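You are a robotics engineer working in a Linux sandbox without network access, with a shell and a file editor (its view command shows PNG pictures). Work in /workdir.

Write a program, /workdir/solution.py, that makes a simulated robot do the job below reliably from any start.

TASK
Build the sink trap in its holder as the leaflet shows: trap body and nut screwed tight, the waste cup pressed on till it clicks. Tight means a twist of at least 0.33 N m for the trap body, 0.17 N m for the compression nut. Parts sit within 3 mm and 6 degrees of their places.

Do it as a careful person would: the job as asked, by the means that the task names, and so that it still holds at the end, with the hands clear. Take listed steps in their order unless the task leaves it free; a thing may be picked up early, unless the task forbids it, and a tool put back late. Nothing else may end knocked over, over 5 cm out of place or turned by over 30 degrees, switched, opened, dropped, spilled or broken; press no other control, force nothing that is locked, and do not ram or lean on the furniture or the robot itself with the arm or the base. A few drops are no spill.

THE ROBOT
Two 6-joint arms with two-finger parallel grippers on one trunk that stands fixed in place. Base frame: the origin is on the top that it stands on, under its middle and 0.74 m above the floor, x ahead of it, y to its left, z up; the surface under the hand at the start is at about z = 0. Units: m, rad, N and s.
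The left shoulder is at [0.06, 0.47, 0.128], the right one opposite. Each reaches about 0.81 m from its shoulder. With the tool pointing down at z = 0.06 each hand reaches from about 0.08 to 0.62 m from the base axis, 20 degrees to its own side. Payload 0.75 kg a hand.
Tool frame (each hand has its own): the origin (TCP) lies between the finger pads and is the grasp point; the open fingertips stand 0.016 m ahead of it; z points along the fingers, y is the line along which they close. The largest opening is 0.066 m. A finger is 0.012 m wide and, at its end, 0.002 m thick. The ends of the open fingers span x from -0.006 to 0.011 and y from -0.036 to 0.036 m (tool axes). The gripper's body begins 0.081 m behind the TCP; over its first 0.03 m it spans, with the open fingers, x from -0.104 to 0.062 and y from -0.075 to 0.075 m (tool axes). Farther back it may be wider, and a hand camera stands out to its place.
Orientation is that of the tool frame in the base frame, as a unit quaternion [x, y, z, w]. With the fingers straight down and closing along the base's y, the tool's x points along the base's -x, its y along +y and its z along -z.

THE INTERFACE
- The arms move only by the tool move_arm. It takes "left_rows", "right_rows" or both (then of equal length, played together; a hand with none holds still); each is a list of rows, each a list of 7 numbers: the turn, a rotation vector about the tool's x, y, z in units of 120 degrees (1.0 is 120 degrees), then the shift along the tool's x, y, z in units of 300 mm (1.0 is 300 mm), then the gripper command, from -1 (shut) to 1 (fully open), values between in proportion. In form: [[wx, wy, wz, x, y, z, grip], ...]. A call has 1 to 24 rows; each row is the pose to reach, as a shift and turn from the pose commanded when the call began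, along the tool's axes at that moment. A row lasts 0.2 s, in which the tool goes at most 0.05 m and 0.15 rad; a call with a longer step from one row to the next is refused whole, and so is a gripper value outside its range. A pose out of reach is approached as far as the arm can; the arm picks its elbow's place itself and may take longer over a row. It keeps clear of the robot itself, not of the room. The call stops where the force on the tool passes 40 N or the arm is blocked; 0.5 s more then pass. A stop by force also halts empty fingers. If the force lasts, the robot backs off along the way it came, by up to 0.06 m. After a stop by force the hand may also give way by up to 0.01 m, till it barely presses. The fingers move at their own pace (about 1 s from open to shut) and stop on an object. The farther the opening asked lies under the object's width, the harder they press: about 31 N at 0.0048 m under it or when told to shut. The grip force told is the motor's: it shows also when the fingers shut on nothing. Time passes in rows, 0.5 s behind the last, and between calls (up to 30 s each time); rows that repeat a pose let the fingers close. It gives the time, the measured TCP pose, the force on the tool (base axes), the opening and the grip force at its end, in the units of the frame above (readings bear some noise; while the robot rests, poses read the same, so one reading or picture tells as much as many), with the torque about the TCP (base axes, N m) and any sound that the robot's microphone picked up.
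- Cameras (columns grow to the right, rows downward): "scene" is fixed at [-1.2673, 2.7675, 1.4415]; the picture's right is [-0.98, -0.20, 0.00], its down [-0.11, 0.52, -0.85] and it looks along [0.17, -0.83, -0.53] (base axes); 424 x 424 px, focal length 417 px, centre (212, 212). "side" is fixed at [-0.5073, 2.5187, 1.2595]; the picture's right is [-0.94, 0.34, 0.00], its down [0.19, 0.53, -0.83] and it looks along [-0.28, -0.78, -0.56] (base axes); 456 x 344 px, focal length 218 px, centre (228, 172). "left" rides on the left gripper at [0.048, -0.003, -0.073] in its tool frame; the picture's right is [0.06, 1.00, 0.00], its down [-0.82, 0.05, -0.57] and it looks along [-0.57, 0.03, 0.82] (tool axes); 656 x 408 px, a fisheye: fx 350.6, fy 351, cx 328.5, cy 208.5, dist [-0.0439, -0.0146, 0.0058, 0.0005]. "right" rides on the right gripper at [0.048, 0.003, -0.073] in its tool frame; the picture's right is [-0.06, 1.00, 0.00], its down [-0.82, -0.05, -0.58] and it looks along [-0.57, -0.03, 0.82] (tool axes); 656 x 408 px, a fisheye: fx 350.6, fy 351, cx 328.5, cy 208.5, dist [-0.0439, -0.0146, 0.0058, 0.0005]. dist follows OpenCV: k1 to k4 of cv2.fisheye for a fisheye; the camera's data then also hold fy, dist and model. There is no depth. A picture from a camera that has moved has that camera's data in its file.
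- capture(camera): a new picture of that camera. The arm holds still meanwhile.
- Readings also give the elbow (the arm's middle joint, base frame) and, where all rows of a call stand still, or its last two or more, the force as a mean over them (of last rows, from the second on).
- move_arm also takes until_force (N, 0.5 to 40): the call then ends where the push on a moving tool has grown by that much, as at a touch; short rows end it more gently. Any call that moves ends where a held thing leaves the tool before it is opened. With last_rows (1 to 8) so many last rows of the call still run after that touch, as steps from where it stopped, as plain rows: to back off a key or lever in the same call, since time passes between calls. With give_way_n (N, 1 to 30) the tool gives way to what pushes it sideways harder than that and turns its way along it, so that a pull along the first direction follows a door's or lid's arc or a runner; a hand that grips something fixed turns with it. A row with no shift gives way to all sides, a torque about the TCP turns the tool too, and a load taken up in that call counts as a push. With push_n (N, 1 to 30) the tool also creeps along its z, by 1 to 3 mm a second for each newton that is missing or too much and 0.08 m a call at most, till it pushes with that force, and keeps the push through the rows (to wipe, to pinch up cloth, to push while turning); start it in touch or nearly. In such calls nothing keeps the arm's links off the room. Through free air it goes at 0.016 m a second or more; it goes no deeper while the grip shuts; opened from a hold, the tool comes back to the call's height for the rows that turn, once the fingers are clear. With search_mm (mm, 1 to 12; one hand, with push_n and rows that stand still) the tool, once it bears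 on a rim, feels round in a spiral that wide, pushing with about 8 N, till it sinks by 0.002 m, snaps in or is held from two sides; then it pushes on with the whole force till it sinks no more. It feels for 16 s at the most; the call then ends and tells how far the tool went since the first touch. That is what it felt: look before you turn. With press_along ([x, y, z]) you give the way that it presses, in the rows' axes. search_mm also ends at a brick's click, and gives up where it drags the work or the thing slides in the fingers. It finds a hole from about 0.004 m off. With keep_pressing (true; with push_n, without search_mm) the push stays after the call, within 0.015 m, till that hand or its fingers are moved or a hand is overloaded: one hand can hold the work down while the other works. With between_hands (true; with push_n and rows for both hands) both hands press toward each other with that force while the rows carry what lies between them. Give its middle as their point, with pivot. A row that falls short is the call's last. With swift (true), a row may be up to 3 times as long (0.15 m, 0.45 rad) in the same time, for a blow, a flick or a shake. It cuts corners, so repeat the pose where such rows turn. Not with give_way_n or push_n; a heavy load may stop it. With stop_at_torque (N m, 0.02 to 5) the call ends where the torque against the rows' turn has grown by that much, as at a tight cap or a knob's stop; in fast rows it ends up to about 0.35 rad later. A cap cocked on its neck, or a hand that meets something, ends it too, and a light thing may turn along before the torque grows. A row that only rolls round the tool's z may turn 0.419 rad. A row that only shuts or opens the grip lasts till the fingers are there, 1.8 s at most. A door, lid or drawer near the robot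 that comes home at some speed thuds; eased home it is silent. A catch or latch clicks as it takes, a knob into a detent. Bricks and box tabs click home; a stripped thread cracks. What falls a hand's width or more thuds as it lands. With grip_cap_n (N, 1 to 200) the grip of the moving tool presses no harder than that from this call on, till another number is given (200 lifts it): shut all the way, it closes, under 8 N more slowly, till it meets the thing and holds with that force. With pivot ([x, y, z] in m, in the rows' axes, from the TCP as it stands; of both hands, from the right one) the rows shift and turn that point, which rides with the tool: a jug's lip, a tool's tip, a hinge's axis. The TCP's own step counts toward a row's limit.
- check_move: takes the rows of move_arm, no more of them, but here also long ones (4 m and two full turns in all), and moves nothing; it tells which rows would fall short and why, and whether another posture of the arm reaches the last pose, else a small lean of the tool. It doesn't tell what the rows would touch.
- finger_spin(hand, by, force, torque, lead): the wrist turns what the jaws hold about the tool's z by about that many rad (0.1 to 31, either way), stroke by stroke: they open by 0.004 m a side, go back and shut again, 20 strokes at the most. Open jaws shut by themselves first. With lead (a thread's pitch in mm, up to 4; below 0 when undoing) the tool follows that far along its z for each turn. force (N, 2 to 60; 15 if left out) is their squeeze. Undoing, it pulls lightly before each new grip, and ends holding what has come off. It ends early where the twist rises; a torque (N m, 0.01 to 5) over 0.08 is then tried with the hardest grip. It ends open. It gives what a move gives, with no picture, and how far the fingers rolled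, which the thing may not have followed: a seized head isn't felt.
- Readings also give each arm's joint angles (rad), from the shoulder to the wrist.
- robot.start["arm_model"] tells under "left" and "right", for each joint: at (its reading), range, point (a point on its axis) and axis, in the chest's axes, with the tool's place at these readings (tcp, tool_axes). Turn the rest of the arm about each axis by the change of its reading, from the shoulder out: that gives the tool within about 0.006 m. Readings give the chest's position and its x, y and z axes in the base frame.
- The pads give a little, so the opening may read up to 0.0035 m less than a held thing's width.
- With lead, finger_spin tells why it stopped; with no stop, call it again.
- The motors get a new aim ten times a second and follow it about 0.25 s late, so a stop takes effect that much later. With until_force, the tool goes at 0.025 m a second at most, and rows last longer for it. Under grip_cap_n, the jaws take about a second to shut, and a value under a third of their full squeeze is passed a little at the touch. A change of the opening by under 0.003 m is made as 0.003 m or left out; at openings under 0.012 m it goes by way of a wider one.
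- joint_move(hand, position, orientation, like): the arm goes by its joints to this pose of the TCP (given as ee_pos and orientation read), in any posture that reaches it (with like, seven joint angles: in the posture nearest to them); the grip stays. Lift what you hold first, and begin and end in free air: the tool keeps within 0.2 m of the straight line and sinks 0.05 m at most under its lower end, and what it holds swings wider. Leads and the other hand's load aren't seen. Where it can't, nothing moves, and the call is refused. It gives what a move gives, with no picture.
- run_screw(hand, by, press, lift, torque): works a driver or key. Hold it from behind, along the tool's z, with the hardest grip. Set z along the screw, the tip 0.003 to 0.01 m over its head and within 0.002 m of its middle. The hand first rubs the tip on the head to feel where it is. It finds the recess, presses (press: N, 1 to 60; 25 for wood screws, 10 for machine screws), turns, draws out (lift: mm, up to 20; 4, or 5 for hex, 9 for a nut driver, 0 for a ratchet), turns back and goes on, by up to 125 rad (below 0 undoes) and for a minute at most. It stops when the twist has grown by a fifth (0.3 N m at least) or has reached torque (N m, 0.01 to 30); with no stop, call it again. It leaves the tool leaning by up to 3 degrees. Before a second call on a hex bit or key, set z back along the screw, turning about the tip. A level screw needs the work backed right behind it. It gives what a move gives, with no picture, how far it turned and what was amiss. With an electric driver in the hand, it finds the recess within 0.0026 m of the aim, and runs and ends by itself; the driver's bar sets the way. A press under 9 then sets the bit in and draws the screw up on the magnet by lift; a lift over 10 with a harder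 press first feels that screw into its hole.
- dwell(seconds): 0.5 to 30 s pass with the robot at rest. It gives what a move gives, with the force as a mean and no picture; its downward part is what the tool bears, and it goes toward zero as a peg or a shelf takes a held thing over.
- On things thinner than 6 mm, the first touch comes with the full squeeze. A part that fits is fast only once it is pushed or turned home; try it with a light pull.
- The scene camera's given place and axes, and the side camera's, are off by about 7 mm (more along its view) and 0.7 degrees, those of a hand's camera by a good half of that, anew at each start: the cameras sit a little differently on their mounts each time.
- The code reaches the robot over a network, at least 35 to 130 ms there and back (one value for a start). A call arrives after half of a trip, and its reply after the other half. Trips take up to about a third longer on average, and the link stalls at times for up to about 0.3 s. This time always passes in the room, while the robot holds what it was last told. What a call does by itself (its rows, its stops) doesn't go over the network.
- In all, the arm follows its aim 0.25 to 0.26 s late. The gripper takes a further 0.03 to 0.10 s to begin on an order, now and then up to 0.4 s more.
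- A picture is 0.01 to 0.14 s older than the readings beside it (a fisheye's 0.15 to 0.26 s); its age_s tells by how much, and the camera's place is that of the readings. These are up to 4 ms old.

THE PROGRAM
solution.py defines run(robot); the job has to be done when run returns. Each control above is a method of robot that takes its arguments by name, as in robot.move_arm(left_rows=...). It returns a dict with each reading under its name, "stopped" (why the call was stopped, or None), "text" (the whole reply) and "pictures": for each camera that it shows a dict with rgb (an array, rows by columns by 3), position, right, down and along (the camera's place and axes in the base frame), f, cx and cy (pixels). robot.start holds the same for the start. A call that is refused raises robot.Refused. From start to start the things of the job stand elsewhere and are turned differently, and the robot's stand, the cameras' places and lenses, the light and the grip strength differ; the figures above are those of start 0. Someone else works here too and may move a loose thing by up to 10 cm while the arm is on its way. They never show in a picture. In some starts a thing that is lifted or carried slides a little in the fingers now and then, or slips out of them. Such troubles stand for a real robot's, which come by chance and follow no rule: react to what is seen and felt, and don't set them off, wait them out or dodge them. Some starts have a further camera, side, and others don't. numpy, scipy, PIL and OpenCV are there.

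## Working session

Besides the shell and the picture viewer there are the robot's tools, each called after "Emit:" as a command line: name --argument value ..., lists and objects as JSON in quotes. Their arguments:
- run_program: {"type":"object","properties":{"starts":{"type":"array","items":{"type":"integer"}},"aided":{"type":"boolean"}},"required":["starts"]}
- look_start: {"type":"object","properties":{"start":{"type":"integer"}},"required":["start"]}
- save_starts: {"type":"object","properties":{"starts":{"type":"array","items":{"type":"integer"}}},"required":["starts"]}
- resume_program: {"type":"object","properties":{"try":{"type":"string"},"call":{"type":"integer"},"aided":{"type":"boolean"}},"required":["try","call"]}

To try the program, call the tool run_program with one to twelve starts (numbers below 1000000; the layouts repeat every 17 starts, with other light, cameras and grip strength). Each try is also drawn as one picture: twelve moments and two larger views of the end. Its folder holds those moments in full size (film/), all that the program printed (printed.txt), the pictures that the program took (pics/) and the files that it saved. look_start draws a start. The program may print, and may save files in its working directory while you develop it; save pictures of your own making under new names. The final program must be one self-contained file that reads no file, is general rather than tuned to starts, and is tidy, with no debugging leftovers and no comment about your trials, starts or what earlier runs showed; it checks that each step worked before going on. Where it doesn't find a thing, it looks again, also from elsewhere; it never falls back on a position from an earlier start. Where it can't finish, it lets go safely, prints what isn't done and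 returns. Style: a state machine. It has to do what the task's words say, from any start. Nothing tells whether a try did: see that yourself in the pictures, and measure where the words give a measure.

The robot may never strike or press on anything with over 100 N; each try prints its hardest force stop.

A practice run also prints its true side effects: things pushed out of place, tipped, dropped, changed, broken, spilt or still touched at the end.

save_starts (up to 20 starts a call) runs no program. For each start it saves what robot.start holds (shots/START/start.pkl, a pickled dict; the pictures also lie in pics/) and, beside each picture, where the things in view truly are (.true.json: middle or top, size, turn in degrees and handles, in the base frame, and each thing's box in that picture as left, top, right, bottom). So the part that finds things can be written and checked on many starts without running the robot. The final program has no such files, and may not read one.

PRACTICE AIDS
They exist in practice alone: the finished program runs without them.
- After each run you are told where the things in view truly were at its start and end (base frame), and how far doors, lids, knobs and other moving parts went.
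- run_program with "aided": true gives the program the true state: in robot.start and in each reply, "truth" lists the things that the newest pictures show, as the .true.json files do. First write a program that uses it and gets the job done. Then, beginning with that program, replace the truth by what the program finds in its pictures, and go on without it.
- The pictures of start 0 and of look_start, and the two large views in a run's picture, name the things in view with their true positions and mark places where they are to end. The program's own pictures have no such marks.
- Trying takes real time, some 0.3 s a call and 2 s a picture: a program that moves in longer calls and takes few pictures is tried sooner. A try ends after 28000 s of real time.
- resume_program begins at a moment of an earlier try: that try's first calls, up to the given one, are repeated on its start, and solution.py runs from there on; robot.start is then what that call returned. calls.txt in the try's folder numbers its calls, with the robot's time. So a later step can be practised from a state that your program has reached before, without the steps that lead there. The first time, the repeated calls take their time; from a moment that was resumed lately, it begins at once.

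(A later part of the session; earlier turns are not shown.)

```bash
cd /workdir && ls && ls runs | tail -20 && wc -l src/*.py && cat src/00_head.py
```

```text
c.sh
dev
e.sh
mk.py
pics
runs
s.sh
shots
solution.py
src
start0
t.sh
tr.py
026_start11
027_start0
027_start1
027_start10
027_start12
027_start13
027_start15
027_start3
027_start4
027_start5
027_start6
027_start7
027_start9
028_start10
029_start0
029_start1
029_start15
029_start3
029_start4
029_start6
  117 src/00_head.py
  274 src/10_arm.py
  140 src/20_shapes.py
  247 src/30_vision.py
  107 src/40_calib.py
  125 src/50_plan.py
  430 src/60_builder.py
 1440 total
"""Builds the sink trap in its holder, part by part, in the leaflet's order.

The hands' readings are off by several degrees, so the robot first calibrates
both arms on the things in front of it.  Each part then passes through the
states of `Builder`: it is found, gripped, measured in the hand, set in its
place, screwed or pressed home, and checked in a new picture.

Lengths are in m and angles in rad, except in the tables of shapes (mm).
"""
import re
from copy import copy
from dataclasses import dataclass
from itertools import product

import cv2
import numpy as np
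from scipy.optimize import least_squares
from scipy.spatial.transform import Rotation

MM = 0.001
DEG = np.pi / 180
UP = np.array([0.0, 0.0, 1.0])


class Setback(Exception):
    """A step did not work; the state machine decides how to go on."""


# ---------------------------------------------------------------- geometry

def turn(vector):
    return cv2.Rodrigues(np.asarray(vector, float))[0]


def turn_vector(matrix):
    return Rotation.from_matrix(matrix).as_rotvec()


def about_z(angle):
    return turn([0, 0, angle])


def about_y(angle):
    return turn([0, angle, 0])


def wrap(angle, period=2 * np.pi):
    return (angle + period / 2) % period - period / 2


def norm(vectors):
    return np.linalg.norm(vectors, axis=-1)


def apart(points, other):
    """The distance as seen from above."""
    return np.hypot(points[..., 0] - float(other[0]), points[..., 1] - float(other[1]))


def unit(vectors):
    return vectors / (norm(vectors)[..., None] + 1e-12)


def heading(vector):
    return np.arctan2(vector[1], vector[0])


class Pose:
    """A frame with origin p and axes R (as columns)."""

    def __init__(self, p=(0, 0, 0), R=None):
        self.p = np.array(p, float)
        self.R = np.eye(3) if R is None else R

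    def __mul__(self, other):
        return Pose(self.p + self.R @ other.p, self.R @ other.R)

    def inverse(self):
        return Pose(-self.p @ self.R, self.R.T)

    def outward(self, points):
        return points @ self.R.T + self.p

    def inward(self, points):
        return (points - self.p) @ self.R

    def shifted(self, shift):
        return Pose(self.p + shift, self.R)

    def raised(self, height):
        return self.shifted(height * UP)

    def nudged(self, twist):
        """Shifted by twist[:3] and turned about its origin by twist[3:]."""
        return Pose(self.p + twist[:3], turn(twist[3:]) @ self.R)

    def twist_from(self, other):
        return np.r_[self.p - other.p, turn_vector(self.R @ other.R.T)]

    def swung(self, angle, centre):
        """Turned about the vertical through centre."""
        R = about_z(angle)
        return Pose(centre + R @ (self.p - centre), R @ self.R)

    @property
    def yaw(self):
        return heading(self.R[:, 0])

    @property
    def tilt(self):
        return np.arccos(np.clip(self.R[2, 2], -1, 1))


def hand_axes(yaw, lean):
    """Fingers down, then leaning toward the heading yaw, where the camera looks too."""
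    return about_z(yaw) @ about_y(np.pi - lean)
```

```bash
cd /workdir && cat src/60_builder.py | head -420
```

```text
# ----------------------------------------------------------- state machine

RETRY_SHIFTS = np.array([(0, 0, 0), (0, 0, 0), (2.5, 0, 0), (-2.5, 0, 0), (0, 2.5, 0), (0, -2.5, 0)]) * MM
PITCH = 3 * MM
NOTCH = 1.2 * DEG
PATIENCE = 10   # setbacks for one part


class Builder:
    """Each state is a method that returns the next state's name or raises a Setback."""

    def __init__(self, robot):
        self.robot = robot
        self.arms = [Arm(robot, name) for name in ("left", "right")]
        self.places = {}        # where each thing was last seen
        self.done = 0           # steps of the leaflet
        self.setbacks = 0
        self.misses = 0         # of the rim, with the part now in hand
        self.presses = 0
        self.snug = self.fastened = False
        self.grasp = None
        self.held = None        # the part in the tool's frame
        self.goal = None        # the part as it meets the rim

    def run(self, state="survey"):
        while state:
            try:
                state = getattr(self, state)()
            except (Setback, self.robot.Refused) as setback:
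                print(f"{self.step.shape.name}, {state}: {setback}")
                self.setbacks += 1
                state = None if state == "give_up" else "recover" if self.setbacks < PATIENCE else "give_up"
        if self.done < len(STEPS):
            print("Not done:", ", ".join(step.shape.name for step in STEPS[self.done:]))

    @property
    def step(self):
        return STEPS[min(self.done, len(STEPS) - 1)]

    @property
    def stack(self):
        return [HOLDER] + [step.shape for step in STEPS[:self.done]]

    def on_axis(self, height):
        return np.r_[self.places[self.step.onto].p[:2], height * MM]

    # Moving and looking.

    def travel(self, goal, rest=2):
        """Takes the hand up, across and down, as low as clears everything on the way."""
        arm, ends = self.arm, (self.arm.pose, goal)
        carried = self.step.shape if self.held else None
        load = self.held.outward(carried.edges[::9, 0]) if carried else np.zeros((0, 3))

        def room(pose):
            return min(clearance(pose, arm.opening, self.places, carried, load), 3 * arm.leeway(pose) + 0.015)

        def lack(pose):
            wanted = min(HOVER, *(free + 0.3 * norm(pose.p - end.p) for end, free in zip(ends, rooms)))
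            return max(wanted - 0.005 - room(pose), 0)

        rooms, corners, ways = [room(end) for end in ends], ends, []
        for height in max(end.p[2] for end in ends) + np.arange(0, 0.2, 0.02):
            corners = [next(arm.leanings(end.raised(height - end.p[2])), last) for end, last in zip(ends, corners)]
            readings = arm.path(*map(arm.reading_for, corners), stride=0.02)
            ways.append((max(lack(arm.true_pose(pose, arm.backward(pose), arm.errors)) for pose in readings), corners))
            if not ways[-1][0]:
                break
        least = min(short for short, _ in ways)
        tr('TIGHTWAY', np.r_[least, rooms] / MM) if least > .003 else 0
        if least > HOVER:
            raise Setback("there is no free way")
        arm.go(*next(corners for short, corners in ways if short < least + 0.002), goal, rest=rest)

    def park(self):
        self.travel(Pose([0.3, self.arm.side * 0.37, 0.2], hand_axes(-self.arm.side * 0.5, 0)), rest=0)

    def use(self, arm):
        if arm is not self.arm:
            self.park()
            self.arm = arm

    def use_nearest(self, point):
        self.use(min(self.arms, key=lambda arm: norm(point - arm.shoulder)))

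    def look_at(self, point, distance, close_up=True):
        views = []
        for swing in (-28, 28):
            pose = plan_view(self.arm, point, distance, swing + 7 * (self.setbacks % 3), self.places)
            if pose:
                self.travel(pose)
                views.append(self.arm.look(close_up))
        return views

    def holding(self):
        return self.held is not None and self.arm.gap > 0.3 * self.step.width * MM

    def close(self, width, squeeze):
        self.arm.grip(0, squeeze)
        if abs(self.arm.gap / MM - width + 1) > min(3.5, width / 2):
            raise Setback("the fingers did not close on it")

    def measure(self):
        """Looks at the part in the hand."""
        if not self.holding():
            raise Setback("the hand is empty")
        view = self.arm.look()
        found = find_in_hand(view, self.step.shape, self.held)
        tr('held', self.arm.gap, round(found.support, 2), found.pose.twist_from(self.held) / doubt(1, 1, 1, 1))
        if found.support > 0.3:
            self.held = found.pose
        return view

    def sight(self):
        """Measures the part in the hand and the rim under it in one picture."""
        step, view = self.step, self.measure()
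        place, rim = self.places[step.onto], self.on_axis(step.entry)
        screens = [(shape, self.places[shape]) for shape in self.stack if shape is not step.onto]
        found = seek([view], step.onto, place, 4, 0, screens=screens + [(step.shape, self.arm.pose * self.held)])
        ray, shift = unit(rim - view.camera.p), found.pose.p - place.p
        shift -= ray * (shift @ ray)
        tr('target', round(found.support, 2), found.count, shift / MM)
        if found.support > 0.4 and found.count > 25:
            self.goal = Pose(rim + shift, self.goal.R)

    @property
    def miss(self):
        return (self.arm.pose * self.held).p - self.goal.p

    @property
    def headroom(self):
        """The height of the tool at which the fingertips are clear of the trap."""
        return max(self.step.entry * MM, self.step.rest * MM + self.step.shape.height) + FINGERTIPS[2] + HOVER

    def straddle(self, height, opening, sweeps, yaw=None):
        """Brings the fingers over the trap; returns their pose at that height on its axis, and a free sweep."""
        point = np.r_[self.places[self.step.shape].p[:2], height]
        arm, pose, sweep = plan_stroke(self.arms, point, self.places, sweeps, yaw)
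        tr('straddle', arm.name, round(180 - pose.tilt / DEG), round(sweep / DEG), round(arm.joints_for(pose)[5] / DEG))
        self.use(arm)
        over = arm.within_reach(pose.raised(self.headroom - pose.p[2]))
        arm.opening = opening
        self.travel(over, rest=1)
        arm.settle(over)
        return pose, sweep

    def withdraw(self):
        """Lifts the open fingers clear of the trap."""
        arm = self.arm
        arm.lift(0.02 if arm.reaches(arm.pose.raised(0.03)) else 0.004)
        arm.rise(max(self.headroom - arm.pose.p[2], 0.005))
        arm.opening = WIDEST

    # The states.

    def survey(self):
        """Looks over the table with both hands and calibrates them."""
        for arm in self.arms:
            arm.go(survey_poses(arm)[0])
        views = []
        for arm in self.arms:
            for pose in survey_poses(arm):
                arm.go(pose, rest=2)
                views.append(arm.look(close_up=False))
            spots, scores = max((search([view], HOLDER, TABLE_MIDDLE, 0.3, 0, 2 * MM) for view in views[-2:]),
                                key=lambda result: result[1].max())
            holder = spots[np.argmax(scores)] + HOLDER.crown
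            for swing, least_lean, distance in ((-50, 0, 0.2), (0, 25, 0.27), (50, 0, 0.2), (0, -15, 0.17)):
                poses = [arm.aimed_at(holder, distance, arm.bearing(holder) + swing * DEG, lean * DEG)
                         for lean in range(least_lean, 50, 5)]
                poses = [pose.raised(max(0.12 - pose.p[2], 0)) for pose in poses]
                for pose in [pose for pose in poses if arm.reaches(pose, 0.005)][:1]:
                    arm.go(pose, rest=2)
                    views.append(arm.look(close_up=False))
            self.arm = arm
            self.park()
        self.places = calibrate(self.arms, views)
        return "locate"

    def locate(self):
        """Takes a close look at where the next part was last seen."""
        shape = self.step.shape
        if shape not in self.places:
            return "search"
        place = self.places[shape]
        self.use_nearest(place.p)
        views = self.look_at(place.p + shape.height / 2 * UP, 0.18)
        screens = neighbours(shape, place, self.places)
        found = seek(views, shape, place, 5, 5, screens=screens)
        found = seek(views, shape, best_turn(views, shape, found.pose, screens), 1, 1, screens=screens)
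        tr('locate', round(found.support, 2), found.count, found.pose.twist_from(place) / doubt(1, 1, 1, 1), round(found.pose.yaw / DEG))
        if found.support < 0.45:
            return "search"
        self.places[shape] = found.pose
        return "pick"

    def search(self):
        """Looks for a missing part all over the table."""
        shape = self.step.shape
        self.setbacks += 1
        last = self.places.pop(shape, Pose(TABLE_MIDDLE)).p
        views = []
        for arm in sorted(self.arms, key=lambda arm: norm(last - arm.shoulder)):
            self.use(arm)
            for pose in survey_poses(arm):
                if clearance(pose, WIDEST, self.places) > HOVER:
                    self.travel(pose)
                    views.append(arm.look(close_up=False))
            found = find(views, shape, TABLE_MIDDLE, TABLE_SPAN, self.places, (0, 4, 12, 25))
            tr('search', found and (round(found.support, 2), found.pose.p / MM))
            if found and self.setbacks < 3:
                self.places[shape] = found.pose
                return "locate"
        return "give_up"

    def pick(self):
        step, shape = self.step, self.step.shape
        arm, grasp = plan_grasp(self.arms, step, self.places)
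        self.use(arm)
        rise = shape.height - step.tips * MM + HOVER
        self.travel(arm.within_reach(grasp.shifted(grasp.R[:, 2] * rise / grasp.R[2, 2])))
        found = seek([arm.look()], shape, self.places[shape], 5, 0)
        shift = found.pose.p - self.places[shape].p
        tr('pick', arm.name, 'lean', round(180 - grasp.tilt / DEG), round(found.support, 2), found.count, shift / MM)
        if found.support < 0.4:
            raise Setback("it is no longer there")
        self.grasp, place = grasp.shifted(shift), self.places[shape].shifted(shift)
        arm.opening = step.opening
        arm.go(arm.within_reach(self.grasp.raised(rise - 0.005)))
        if arm.descend(self.grasp) > 3 * MM:
            raise Setback("the fingers met something")
        self.close(step.width, step.squeeze)
        self.held = arm.pose.inverse() * place
        self.misses, self.presses, self.snug, self.fastened = 0, 0, False, False
        arm.lift(0.008, self.held)
        arm.rise(HOVER, rest=2)
        self.measure()
        return "carry"

    def carry(self):
        """Brings the part over the trap, upright, and the bowl with its flats along the holder's."""
        step, arm = self.step, self.arm
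        entry = self.on_axis(step.entry)
        yaw = arm.bearing(entry) + np.pi / 2 - heading(self.held.R[1])
        if step.shape is BOWL:
            yaw += wrap(self.places[HOLDER].yaw - yaw, BOWL.period)
        self.goal = Pose(entry, about_z(yaw))
        self.travel(self.goal.raised(HOVER + 0.01) * self.held.inverse(), rest=0)
        arm.go(self.goal.raised(HOVER) * self.held.inverse(), rest=1)
        return "align"

    def align(self):
        step, arm = self.step, self.arm
        self.sight()
        if step.wall:
            return "centre"
        self.goal = self.goal.shifted(about_z(arm.bearing(self.goal.p)) @ RETRY_SHIFTS[self.misses % len(RETRY_SHIFTS)])
        arm.settle(self.goal.raised(max(self.miss[2], 0.008)), self.held)
        return "insert"

    def centre(self):
        """Brings a ring down to the rim and centres it there, so that it can fall into its place."""
        self.arm.lower(self.goal.raised(1.5 * MM), self.held, stride=2.5 * MM, exact=True)
        for _ in range(4):
            self.arm.settle(self.goal.raised((1.5 - self.step.tips) * MM), self.held, within=0.5 * MM)
            self.sight()
            tr('miss', self.miss / MM, round((self.arm.pose * self.held).tilt / DEG))
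            if norm(self.miss[:2]) < 0.8 * MM and self.miss[2] < 2.5 * MM:
                return "release"
        raise Setback("it does not come over the rim")

    def insert(self):
        """Lowers the part into its place, twisting it to and fro if it sticks."""
        step, arm = self.step, self.arm
        rest = self.goal.raised((step.rest - step.entry) * MM)
        for listener in self.arms:
            listener.clicks = 0
        arm.lower(self.goal.raised(MM), self.held, stride=2.5 * MM)
        left = arm.lower(rest, self.held, gain=0.25)
        for angle in (5, -5, 10, -10, 15, -15):
            if left < 3 * MM:
                break
            for _ in range(4):
                arm.step(Pose((arm.pose * self.held).p, about_z(angle * DEG) @ rest.R), self.held, 0, 0.35)
            left = arm.lower(Pose(rest.p, about_z((arm.pose * self.held).yaw)), self.held, gain=0.25)
            tr('twist', angle, round(left / MM, 1))
        self.measure()
        tr('miss', ((arm.pose * self.held).p - rest.p) / MM)
        if (arm.pose * self.held).p[2] > rest.p[2] + 3.5 * MM:
            self.misses += 1
            raise Setback("it missed the rim")
        return "release"

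    def release(self):
        self.arm.grip(self.step.opening)
        self.held = None
        self.places[self.step.shape] = Pose(self.on_axis(self.step.rest), self.goal.R)
        self.withdraw()
        return "inspect"

    def inspect(self):
        """Looks whether the part sits in its place, and decides what it still needs."""
        step, shape = self.step, self.step.shape
        seat = Pose(self.on_axis(step.seat), self.goal.R)
        views = self.look_at(np.r_[seat.p[:2], max(seat.p[2] + shape.height, step.entry * MM)], 0.17)
        screens = [(other, self.places[other]) for other in self.stack]
        found = seek(views, shape, seat.raised(4 * MM), 4, 8, screens=screens)
        found = seek(views, shape, best_turn(views, shape, found.pose, screens), 2, 2, tilt=3, screens=screens)
        off = found.pose.p - seat.p
        tr('inspect', round(found.support, 2), found.count, off / MM, round(found.pose.tilt / DEG, 1), round(found.pose.yaw / DEG))
        seen = found.support > (0.55 if step.wall else 0.35) and norm(off[:2]) < 6 * MM
        seated = seen and off[2] < 2.5 * MM and found.pose.tilt < 6 * DEG
        if step.wall and not seated and self.presses < 2:
            return "press"
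        if not seen:
            return "search"
        self.places[shape] = Pose(found.pose.outward(shape.crown) - shape.crown, about_z(found.pose.yaw))
        if step.torque and not self.snug:
            return "screw"
        if step.torque and seated and not self.fastened:
            return "tighten"
        if shape is CUP and not self.fastened:
            return "press"
        if not seated:
            self.snug = self.fastened = False
            raise Setback("it is not home")
        self.done += 1
        self.setbacks = 0
        return "locate" if self.done < len(STEPS) else "finish"

    def screw(self):
        """Runs the part down its thread in strokes, with a light grip, till it is snug."""
        step, foot = self.step, self.places[self.step.shape].p[2]
        pose, sweep = self.straddle(foot + (step.tips + 2) * MM, step.opening, (144, 96))
        arm, way = self.arm, max(foot - step.seat * MM, 0)
        arm.descend(pose)
        for sunk in np.arange(0, way + 1.5 * PITCH, PITCH * sweep / (2 * np.pi)):
            arm.settle(pose.raised(-min(sunk, way)))
            start = arm.backward(arm.command)[5]
            self.close(step.width, 10)
            stopped = arm.roll(sweep, pace=6 * DEG, stop_at_torque=0.12)
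            tr('stroke', (arm.pose.p - pose.raised(-min(sunk, way)).p) / MM, round(arm.joints[5] / DEG), arm.push, arm.read("wrist_torque")[2], arm.gap)
            arm.grip(step.opening)
            if stopped:
                break
            arm.roll(arm.sense * (start - arm.backward(arm.command)[5]))
        self.snug = True
        self.withdraw()
        return "inspect"

    def tighten(self):
        """Turns the part on by degrees with the hardest grip, bearing down so that the holder stays put."""
        step, place = self.step, self.places[self.step.shape]
        width, height = step.ledge
        outlet = place.yaw if step.shape.period else None
        pose, sweep = self.straddle((step.seat + height) * MM, WIDEST, (45, 30), outlet)
        arm, twists = self.arm, [0.0, 0.0]
        if arm.descend(pose) > 4 * MM:
            raise Setback("the fingers met something")
        self.close(width, 200)
        tr('hard', arm.read("grasp_force"), arm.gap, (arm.pose.p - pose.p) / MM)
        arm.bear_down(step.press)
        while min(twists[-2:]) < step.torque and len(twists) * NOTCH < sweep:
            arm.roll(NOTCH if twists[-1] < step.torque else 0)
            twists.append(arm.read("wrist_torque")[2])
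            tr('tighten', 0, 0, '%d/%d' % (100 * twists[-1], arm.push))
        tr('turned', (arm.pose.twist_from(pose) / doubt(1, 1, 1, 1))[[0, 1, 2, 5]], arm.gap, arm.read("wrist_force"))
        self.fastened = self.snug = min(twists[-2:]) >= step.torque
        arm.ease_off()
        arm.grip(WIDEST)
        self.withdraw()
        if not self.fastened:
            raise Setback("it is not tight yet")
        return "inspect"

    def press(self):
        """Presses the part home with the fingertips; the cup has to click."""
        step = self.step
        gap, height = step.ledge
        self.presses += 1
        pose, _ = self.straddle((step.seat + height) * MM, gap * MM, (0,))
        left = self.arm.descend(pose, exact=False)
        if not any(arm.clicks for arm in self.arms):
            self.arm.bear_down(step.press)
        tr('press', round(left / MM, 1), (self.arm.pose.p - pose.p) / MM, self.arm.read("wrist_force"))
        self.fastened = any(arm.clicks for arm in self.arms) or step.shape is not CUP
        self.arm.ease_off()
        self.withdraw()
        if not self.fastened:
            raise Setback("it did not click")
        return "inspect"

    def recover(self):
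        """Gets the hand clear after a setback and takes the step up again where it stands."""
        arm, shape = self.arm, self.step.shape
        if not self.places:
            return "survey"
        if self.holding():
            arm.lift(0.012, self.held)
            self.measure()
            return "carry"
        if self.held:
            self.places[shape], self.held = Pose((arm.pose * self.held).p * [1, 1, 0]), None
        arm.grip(max(arm.opening, self.step.opening))
        arm.rise(0.04)
        arm.opening = WIDEST
        on_trap = shape in self.places and apart(self.places[shape].p, self.on_axis(0)) < 0.02
        return "inspect" if on_trap else "locate"

    def give_up(self):
        """Puts back what the hand holds."""
        if self.holding():
            home = self.places[self.step.shape]
            self.travel(home.raised(HOVER) * self.held.inverse())
            self.arm.lower(home, self.held)
        self.arm.grip(max(self.arm.opening, self.step.opening))
        self.held = None
```

```bash
cd /workdir && tail -12 src/60_builder.py; cat src/10_arm.py src/20_shapes.py
```

```text
        self.arm.grip(max(self.arm.opening, self.step.opening))
        self.held = None
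        self.arm.rise(0.04)
        self.park()

    def finish(self):
        self.park()
        print("The sink trap is built.")


def run(robot):
    Builder(robot).run()

# -------------------------------------------------------------------- arms

UPPER_ARM = np.array([0.0595, 0.0, 0.3])
FOREARM = 0.3
HAND = 0.1998
REACH = 0.601
WIDEST = 0.066
JOINT_LOW = np.array([-2.9, -0.9, 0.25, -2.9, 0.25, -2.95])
JOINT_HIGH = np.array([2.9, 1.19, 3.0, 2.9, 2.15, 2.95])
JOINT_DRAG = np.array([0.07, 0.55, 0.25, 0.1, 0.07, 0.07]) * DEG     # how far friction keeps a joint behind
SHOULDER_SLIP = 1.1 * DEG
STIFFNESS = 250     # N m per rad, of shoulder and elbow
TOUCH = 9.0         # N; a push that friction alone does not explain
LAST_DROP = 0.01    # the end of a way down, which has to be straight
FINGERTIPS = np.array([0, 0, 0.016])
FINGER_POINTS = np.array([(x, side * y, z) for side in (1, -1) for x, y, z in (
    (4, 2, 16), (14, 14, -12), (-11, 4, -12), (24, 35, -35), (-20, 6, -35), (24, 42, -60))]) * MM
HAND_POINTS = np.array([(x, y, z) for x in (-104, -70, -35, 0, 30, 62) for y in (-75, -38, 0, 38, 75)
                        for z in (-81, -125)] + [(55, y, -68) for y in (-20, 20)]
                       + [(x, 0, z) for x in (-45, 45) for z in (-160, -200)]) * MM


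def stated_camera(picture):
    return Pose(picture["position"], turn(turn_vector(np.c_[picture["right"], picture["down"], picture["along"]])))


def shortfall(reply, last_row):
    """Why a move did not get to its last row, or None."""
    missed = re.search(r"out of reach[^(]*", reply["text"])
    return reply["stopped"] or ("out of reach" if missed and re.search(rf"\b{last_row}\b", missed[0]) else None)


class Arm:
    """One arm.  Poses going in and out are true ones; `errors` links them to the readings.

    errors holds the joints' zeros, the twist of the arm's foot and that of the camera's mount.
    """

    SPREAD = np.r_[np.array([1.5, 1, 1, 3, 3, 3]) * DEG, [9 * MM] * 3, [0.3 * DEG] * 3,
                   [0.2 * MM] * 3, [0.2 * DEG] * 3]

    def __init__(self, robot, name):
        self.robot = robot
        self.name = name
        model = robot.start["arm_model"][name]
        self.shoulder = np.add(model["point"][1], robot.start["chest position"])
        self.sense = np.sign(model["axis"][0][2])
        self.side = np.sign(self.shoulder[1])
        self.errors = np.zeros(18)
        self.reply = robot.start
        self.command = self.reading
        self.drag = np.zeros(6)
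        self.opening = WIDEST
        self.clicks = 0
        self.stated_mount = self.reading.inverse() * stated_camera(robot.start["pictures"][name])
        self.seen_mount = self.stated_mount

    def read(self, what):
        return np.array(self.reply[f"{self.name}_{what}"], float)

    @property
    def reading(self):
        return Pose(self.read("ee_pos"), Rotation.from_quat(self.read("orientation")).as_matrix())

    @property
    def joints(self):
        return np.delete(self.read("joint angles"), 2)

    @property
    def gap(self):
        return float(self.read("finger_gap"))

    @property
    def pose(self):
        return self.true_pose(self.reading, self.joints, self.errors)

    @property
    def mount(self):
        return self.mount_for(self.errors)

    def mount_for(self, errors):
        return Pose().nudged(errors[12:]) * self.seen_mount

    def forward(self, q):
        upper = about_z(self.sense * q[0]) @ about_y(q[1])
        fore = upper @ about_y(q[2])
        hand = fore @ about_z(self.sense * q[3]) @ about_y(q[4]) @ about_z(self.sense * q[5])
        return Pose(self.shoulder + upper @ UPPER_ARM + FOREARM * fore[:, 2] + HAND * hand[:, 2], hand)

    def backward(self, pose):
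        """Joint angles for a pose; the arm is stretched toward one that is too far."""
        wrist = pose.p - HAND * pose.R[:, 2] - self.shoulder
        upper, crank = norm(UPPER_ARM), np.arctan2(UPPER_ARM[0], UPPER_ARM[2])
        cosine = (wrist @ wrist - upper ** 2 - FOREARM ** 2) / (2 * upper * FOREARM)
        bend = np.arccos(np.clip(cosine, -1, 0.99))
        lift = (np.arctan2(norm(wrist[:2]), wrist[2]) - crank
                - np.arctan2(FOREARM * np.sin(bend), upper + FOREARM * np.cos(bend)))
        rest = (about_z(heading(wrist)) @ about_y(lift + bend + crank)).T @ pose.R
        return np.array([self.sense * heading(wrist), lift, bend + crank,
                         self.sense * heading(rest[:, 2]), np.arccos(np.clip(rest[2, 2], -1, 1)),
                         self.sense * np.arctan2(rest[2, 1], -rest[2, 0])])

    def foot(self, errors):
        return Pose(self.shoulder).nudged(errors[6:12]) * Pose(-self.shoulder)

    def true_pose(self, reading, joints, errors):
        slip = self.forward(joints + errors[:6]).twist_from(self.forward(joints))
        return self.foot(errors) * reading.nudged(slip)

    def joints_for(self, pose):
        return self.backward(self.foot(self.errors).inverse() * pose) - self.errors[:6]

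    def reading_for(self, pose):
        return self.forward(self.joints_for(pose))

    def bearing(self, point):
        return heading(point - self.shoulder)

    def leeway(self, pose):
        """How far the hand is from meeting the arm's foot, and the elbow from standing out sideways over it."""
        q = self.joints_for(pose)
        overhang = self.side * UPPER_ARM[2] * np.sin(q[1]) * np.sin(self.sense * q[0])
        points = pose.outward(np.vstack([HAND_POINTS, FINGER_POINTS])) - self.shoulder
        return min(0.11 - overhang, np.maximum(norm(points[:, :2]), points[:, 2]).min() - 0.08)

    def reaches(self, pose, spare=0.002):
        q = self.joints_for(pose)
        reading = self.forward(q)
        wrist = reading.p - HAND * reading.R[:, 2] - self.shoulder
        return bool(norm(wrist) < REACH - spare and norm(wrist[:2]) > 0.1
                    and np.all(q > JOINT_LOW) and np.all(q < JOINT_HIGH) and self.leeway(pose) > 0)

    def leanings(self, pose):
        """Those leanings of the pose about the fingertips that are in reach, the least first."""
        tips = Pose(pose.outward(FINGERTIPS), about_z(self.bearing(pose.p)))
        return filter(self.reaches, (tips * Pose(R=about_y(lean * DEG)) * tips.inverse() * pose
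                                     for lean in sorted(range(-30, 31), key=abs)))

    def within_reach(self, pose):
        for leant in self.leanings(pose):
            return leant
        raise Setback("out of reach")

    def play(self, commands, **options):
        """Runs commanded poses as rows; returns why the arm stopped, or None."""
        for first in range(0, len(commands), 24):
            batch = commands[first:first + 24]
            steps = [self.command.inverse() * command for command in batch]
            grip = float(np.clip(2 * self.opening / WIDEST - 1, -1, 1))
            rows = [np.r_[turn_vector(step.R) / (120 * DEG), step.p / 0.3, grip].tolist() for step in steps]
            self.reply = self.robot.move_arm(**{f"{self.name}_rows": rows}, **options)
            self.clicks += "snap" in self.reply["text"] or "click" in self.reply["text"]
            stopped = shortfall(self.reply, len(rows))
            if stopped:
                self.command, self.drag = self.reading, np.zeros(6)
                return stopped
            for change in np.diff([self.backward(command) for command in [self.command] + batch], axis=0):
                self.drag = np.clip(self.drag + change, -JOINT_DRAG, JOINT_DRAG)
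            self.command = batch[-1]
        return None

    def path(self, start, end, stride):
        """Readings from one to another, with all joints turning evenly."""
        first, last = self.backward(start), self.backward(end)
        probes = [self.forward(q) for q in np.linspace(first, last, 9)]
        twists = np.array([after.twist_from(before) for before, after in zip(probes, probes[1:])])
        count = int(8 * max(norm(twists[:, :3]).max() / stride, norm(twists[:, 3:]).max() / 0.135)) + 1
        return [self.forward(q) for q in np.linspace(first, last, count + 1)[1:]]

    def go(self, *poses, stride=0.035, rest=0):
        """Moves through free air by way of the poses."""
        commands = [self.command]
        for pose in poses:
            commands += self.path(commands[-1], self.reading_for(pose), stride)
        stopped = self.play(commands[1:] + commands[-1:] * rest)
        if stopped:
            raise Setback(stopped)

    def rise(self, height, rest=0):
        poses = map(self.pose.raised, np.linspace(0, height, int(height / 0.012) + 2)[1:])
        self.go(*map(self.within_reach, poses), rest=rest)

    def aimed_at(self, point, distance, yaw, lean):
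        """The pose from which the camera has the point in the middle of its picture."""
        axes, mount = hand_axes(yaw, lean), self.mount
        return Pose(point - axes @ (mount.p + distance * mount.R[:, 2]), axes)

    def slopes(self, frame):
        """The twist of a frame that rides on the tool, for a turn of each joint."""
        q = self.joints
        return np.array([(self.forward(q + nudge) * frame).twist_from(self.forward(q) * frame)
                         for nudge in 1e-5 * np.eye(6)]) / 1e-5

    def bend(self, change):
        """Changes the commanded joint angles."""
        stopped = self.play([self.forward(self.backward(self.command) + change)])
        if stopped:
            raise Setback(stopped)

    def step(self, goal, frame, sink, gain, fine=False):
        """Lowers the command by sink and corrects it sideways toward the goal of a frame that rides on the tool.

        The shoulder sticks and slips by millimetres, so fine steps leave it at rest where the elbow can stand in.
        """
        twist = goal.twist_from(self.pose * frame) * gain * np.array([1, 1, 0, 0.6, 0.6, 1])
        twist[2] = -sink
        q, weights = self.joints, np.array([1, 1, 1, 0.03, 0.03, 0.1])
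        fine = fine and q[1] + q[2] < 135 * DEG
        slopes = np.diag([1, not fine, 1, 1, 1, 1]) @ self.slopes(frame) * weights
        change = np.linalg.solve(slopes @ slopes.T + 1e-6 * np.eye(6), slopes @ (twist * weights))
        slack = (np.sign(change) * JOINT_DRAG - self.drag) * np.minimum(abs(change) / (0.1 * DEG), 1)
        if fine:
            slack[1] = -self.drag[1]
        self.bend(change + slack)
        return (self.pose * frame).p - goal.p

    @property
    def push(self):
        return self.read("wrist_force")[2]

    def lower(self, goal, frame=Pose(), stride=3 * MM, gain=0.6, exact=False, until=0.5 * MM):
        """Sinks stepwise to the goal; returns the height left where it is held up before."""
        heights = [(self.pose * frame).p[2] - goal.p[2]]
        while heights[-1] > until and self.push < TOUCH:
            fine = exact and heights[-1] < SHOULDER_SLIP * norm(goal.p - self.shoulder)
            heights.append(self.step(goal, frame, np.clip(0.6 * heights[-1], 0.7 * MM, stride), gain, fine)[2])
            if len(heights) > 12 and heights[-12] - heights[-1] < 0.5 * MM:
                break
        return heights[-1]

    def descend(self, goal, exact=True):
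        """Lowers the empty hand to the goal, leaning on the way where the reach asks for it."""
        for height in np.arange(LAST_DROP, self.pose.p[2] - goal.p[2], LAST_DROP)[::-1]:
            self.lower(self.within_reach(goal.raised(height + 0.004)).raised(-0.004), stride=5 * MM, until=0.004)
        return self.lower(goal, stride=4 * MM, exact=exact)

    def settle(self, goal, frame=Pose(), within=1.2 * MM):
        """Makes up the last millimetres to the goal."""
        miss = (self.pose * frame).p - goal.p
        for _ in range(10):
            if (norm(miss[:2]) > within or abs(miss[2]) > 1.2 * MM) and (self.push < TOUCH or miss[2] < 0):
                miss = self.step(goal, frame, 0.6 * miss[2], 0.5, fine=True)

    def lift(self, height, frame=Pose()):
        """Rises stepwise, so that the joints' friction does not drag the hand aside."""
        goal = (self.pose * frame).raised(height)
        for _ in range(40):
            if self.step(goal, frame, -2.5 * MM, 0.7)[2] >= 0:
                return
        raise Setback("the hand does not rise")

    def bear_down(self, force):
        """Adds to the joints' torques till the hand presses straight down with the force, sinks in or hears a click."""
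        depth, clicks = self.pose.p[2] - 0.012, self.clicks
        for _ in range(25):
            if self.push < force and self.pose.p[2] > depth and self.clicks == clicks:
                self.bend(-2 * self.slopes(Pose())[:, 2] / STIFFNESS)

    def ease_off(self):
        """Takes the command back to where the hand stands."""
        self.play(self.path(self.command, self.reading, 0.01))

    def roll(self, angle, pace=20 * DEG, **options):
        """Rolls the wrist alone; above 0 is clockwise as seen from over it."""
        angles = np.linspace(0, angle, int(abs(angle) / pace - 0.01) + 2)[1:]
        return self.play([self.command * Pose(R=about_z(part)) for part in angles], **options)

    def grip(self, opening, force=200):
        self.opening = opening
        self.play([self.command] * 2, grip_cap_n=force)

    def look(self, close_up=True):
        return View(self, self.robot.capture(camera=self.name)["pictures"][self.name], close_up)


# ------------------------------------------------------------------ shapes

RAY_STEPS = np.r_[np.arange(0.8, 10, 0.8), np.arange(10, 110, 1.6)] * MM


class Solid:
    """A section (r, z in mm, anticlockwise) swept round an axis, smoothly or in six flats.

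    `edges` lists for points on its edges: the place, the direction and the two faces' normals.
    """

    def __init__(self, section, hexagonal=False, frame=Pose()):
        self.hexagonal, self.frame = hexagonal, frame
        section = np.array(section, float)
        raster = np.zeros((320, 180), np.uint8)
        cv2.fillPoly(raster, [np.round((section + [0, 1]) * 64).astype(np.int32)], 1, shift=4)
        self.raster = cv2.erode(raster, np.ones((3, 3), np.uint8), borderType=cv2.BORDER_REPLICATE)
        corners = np.insert(section, 1, 0, axis=1) * MM
        runs = np.roll(corners, -1, axis=0) - corners
        normals = unit(np.cross([0, 1, 0], runs))
        edges = []
        for corner, run, before, after in zip(corners, runs, np.roll(normals, 1, axis=0), normals):
            if corner[0] == 0:
                continue
            sides = 6 if hexagonal else max(int(2.5 * corner[0] / MM), 16)
            half = np.tan(np.pi / sides)
            level = [[corner + [0, share * half * corner[0], 0], [0, 1, 0], before, after]
                     for share in (np.linspace(-0.8, 0.8, 10) if hexagonal else [0]) if before @ run < 0]
            count = int(abs(run[2]) / (3 * MM))
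            upright = [[point + [0, half * point[0], 0], unit(run), after, about_z(2 * np.pi / sides) @ after]
                       for point in (corner + run * (index + 0.5) / count for index in range(count))]
            edges += [np.reshape(level + upright, (-1, 4, 3)) @ (frame.R @ about_z(2 * np.pi * side / sides)).T
                      for side in range(sides)]
        self.edges = np.vstack(edges)
        self.edges[:, 0] += frame.p

    def holds(self, points):
        points = self.frame.inward(points) * (4 / MM)
        radius = np.hypot(points[..., 0], points[..., 1])
        if self.hexagonal:
            radius *= np.cos(wrap(np.arctan2(points[..., 1], points[..., 0]), 60 * DEG))
        rows = np.clip(points[..., 2] + 4.5, 0, self.raster.shape[0] - 1).astype(int)
        return self.raster[rows, np.minimum(radius + 0.5, self.raster.shape[1] - 1).astype(int)] > 0


@dataclass(eq=False)
class Shape:
    name: str
    tint: str           # the colour channel in which it stands out
    levels: tuple       # heights at which its foot usually stands, mm
    marks: list         # circles to search for: r (below 0 for a hole) and z, mm
    solids: list
    period: float = 0   # the turn after which it looks the same; 0 if round

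    def __post_init__(self):
        self.edges = np.vstack([solid.edges for solid in self.solids])
        self.height = self.edges[:, 0, 2].max()
        self.radius = norm(self.edges[:, 0, :2]).max()
        self.crown = self.marks[0][1] * MM * UP

    def hides(self, points, eye, steps=RAY_STEPS):
        rays = points[:, None] + unit(eye - points)[:, None] * steps[:, None]
        return np.any([solid.holds(rays).any(axis=1) for solid in self.solids], axis=0)

    def outline(self, eye):
        """Edge points seen from the eye, their directions, and the way in which the tint falls.

        Light parts show their shading; the others only stand out against what lies behind them.
        """
        points, along, first, second = self.edges.transpose(1, 0, 2)
        facing = [np.sum((eye - points) * normals, axis=1) > 0 for normals in (first, second)]
        contour = facing[0] != facing[1]
        drop = (first - second)[:, 2:]
        shaded = self.tint == "light"
        seen = contour | (facing[0] & (abs(drop[:, 0]) > 0.8) & shaded)
        seen[seen] = ~self.hides(points[seen], eye, RAY_STEPS if shaded else np.r_[RAY_STEPS, -RAY_STEPS])
        out = np.where(contour[:, None], first + second, (second - first) * drop)
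        return points[seen], along[seen], out[seen]


def ring(inner, outer, top, bottom=0):
    return [(inner, bottom), (outer, bottom), (outer, top), (inner, top)]


HOLDER = Shape("trap holder", "blue", (0,), [(40, 39), (40, 24), (-28, 39), (-26, 24)],
               [Solid([(25, 24), (38.2, 24), (38.2, 39), (26.9, 39), (25, 36)], hexagonal=True)], 60 * DEG)
BOWL = Shape("trap bowl", "light", (4,), [(24, 61), (-20.4, 61)],
             [Solid([(0, 15.8), (29, 15.8), (29, 45.3), (24, 45.3), (24, 60.7), (22.3, 62.4), (20.5, 61), (20.5, 18),
                     (0, 18)]),
              Solid(ring(0, 24.3, 16), hexagonal=True)], 60 * DEG)
CATCHER = Shape("sediment catcher", "green", (4,), [(19.2, 15), (19.2, 0), (6.3, 58.5)],
                [Solid([(0, 0), (19.2, 0), (19.2, 15), (17.1, 15), (17.1, 2), (2.5, 2), (2.5, 45), (6.3, 45),
                        (6.3, 58.5), (0, 58.5)])])
BOWL_SEAL = Shape("bowl seal", "dark", (12,), [(28.7, 2.5), (-24.1, 2.5)], [Solid(ring(24.3, 28.5, 4.4, 0.4))])
BODY = Shape("trap body", "light", (4, 0), [(20.6, 67.2), (-16.45, 67.2)],
             [Solid([(25, 0), (29, 0), (29, 17.8), (25, 17.8), (25, 52), (20.6, 52), (20.6, 66.4), (18.6, 68),
                     (16.5, 66.4), (16.5, 38), (13.5, 38), (13.5, 35), (20, 35), (20, 16), (25, 16)]),
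              Solid([(13.5, 22), (16, 22), (16, 41), (17, 41), (17, 49), (13.5, 49)],
                    frame=Pose([0, 0, 36 * MM], about_y(90 * DEG)))], 360 * DEG)
PIPE = Shape("inlet pipe", "light", (4,), [(15.8, 72.8), (-13.4, 72.8)],
             [Solid([(13.6, 0), (16, 0), (16, 71.7), (14.8, 73), (13.6, 73)])])
PIPE_SEAL = Shape("pipe seal", "red", (12,), [(20.8, 4), (-16.4, 4)], [Solid(ring(16.8, 20.3, 7.8, 0.2))])
THRUST_RING = Shape("thrust ring", "blue", (12,), [(20.6, 2.5), (-16.6, 2.5)], [Solid(ring(16.8, 20.3, 4.8, 0.2))])
NUT = Shape("compression nut", "light", (4, 0), [(25.5, 27), (-16.65, 27)],
            [Solid([(21, 0), (26.2, 0), (26.1, 25.5), (24.5, 27.5), (16.8, 27.5), (17.3, 25), (21, 25)])])
CUP = Shape("waste cup", "light", (4,), [(29.4, 38.5), (-12, 21)],
            [Solid([(16.5, 0), (20, 0), (20, 16.3), (28.6, 16.3), (28.6, 36), (29.5, 38.4), (28.6, 39), (26.2, 38.7),
                    (24.9, 37), (24.9, 21), (11.8, 21), (11.8, 16.3), (16.5, 16.3)])])
STRAINER = Shape("strainer basket", "light", (4,), [(24, 15), (-21.6, 15), (6.4, 30.5)],
                 [Solid([(0, 0), (24, 0), (24, 14.6), (22.2, 14.6), (22.2, 2), (2.5, 2), (2.5, 19), (6.5, 19),
                         (6.4, 30.3), (0, 31)])])
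SHAPES = [HOLDER, BOWL, CATCHER, BOWL_SEAL, BODY, PIPE, PIPE_SEAL, THRUST_RING, NUT, CUP, STRAINER]


class Fingers:
    """The fingers as their hand's camera sees them, in the tool's frame (mm, y from the pad outward)."""

    CORNERS = np.array([(-33, 8.8, -71), (-19.75, 5.1, -35), (-1.18, -0.12, 15.9), (8.57, -0.13, 15.9),
                        (8.57, 2.1, 15.9), (14.14, 14.4, -12), (17.5, 21, -26), (25, 30, -28), (25, 90, -30),
                        (25, 90, -71)])
    tint = "dark"

    def __init__(self, gap):
        self.sides = [(self.CORNERS * MM + [0, gap / 2, 0]) * [1, side, 1] for side in (1, -1)]

    def borders(self):
        return [np.vstack([np.linspace(a, b, 8) for a, b in zip(corners, np.roll(corners, -1, axis=0))])
                for corners in self.sides]

    def outline(self, eye):
        edges = []
        for corners in self.sides:
            middle = corners[1:6].mean(axis=0)
            for first, count in ((1, 25), (2, 10), (4, 20)):
                start, end = corners[first:first + 2]
                edges += [(point, unit(end - start), point - middle)
                          for point in np.linspace(start, end, count + 2)[1:-1]]
        return np.array(edges).transpose(1, 0, 2)
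```

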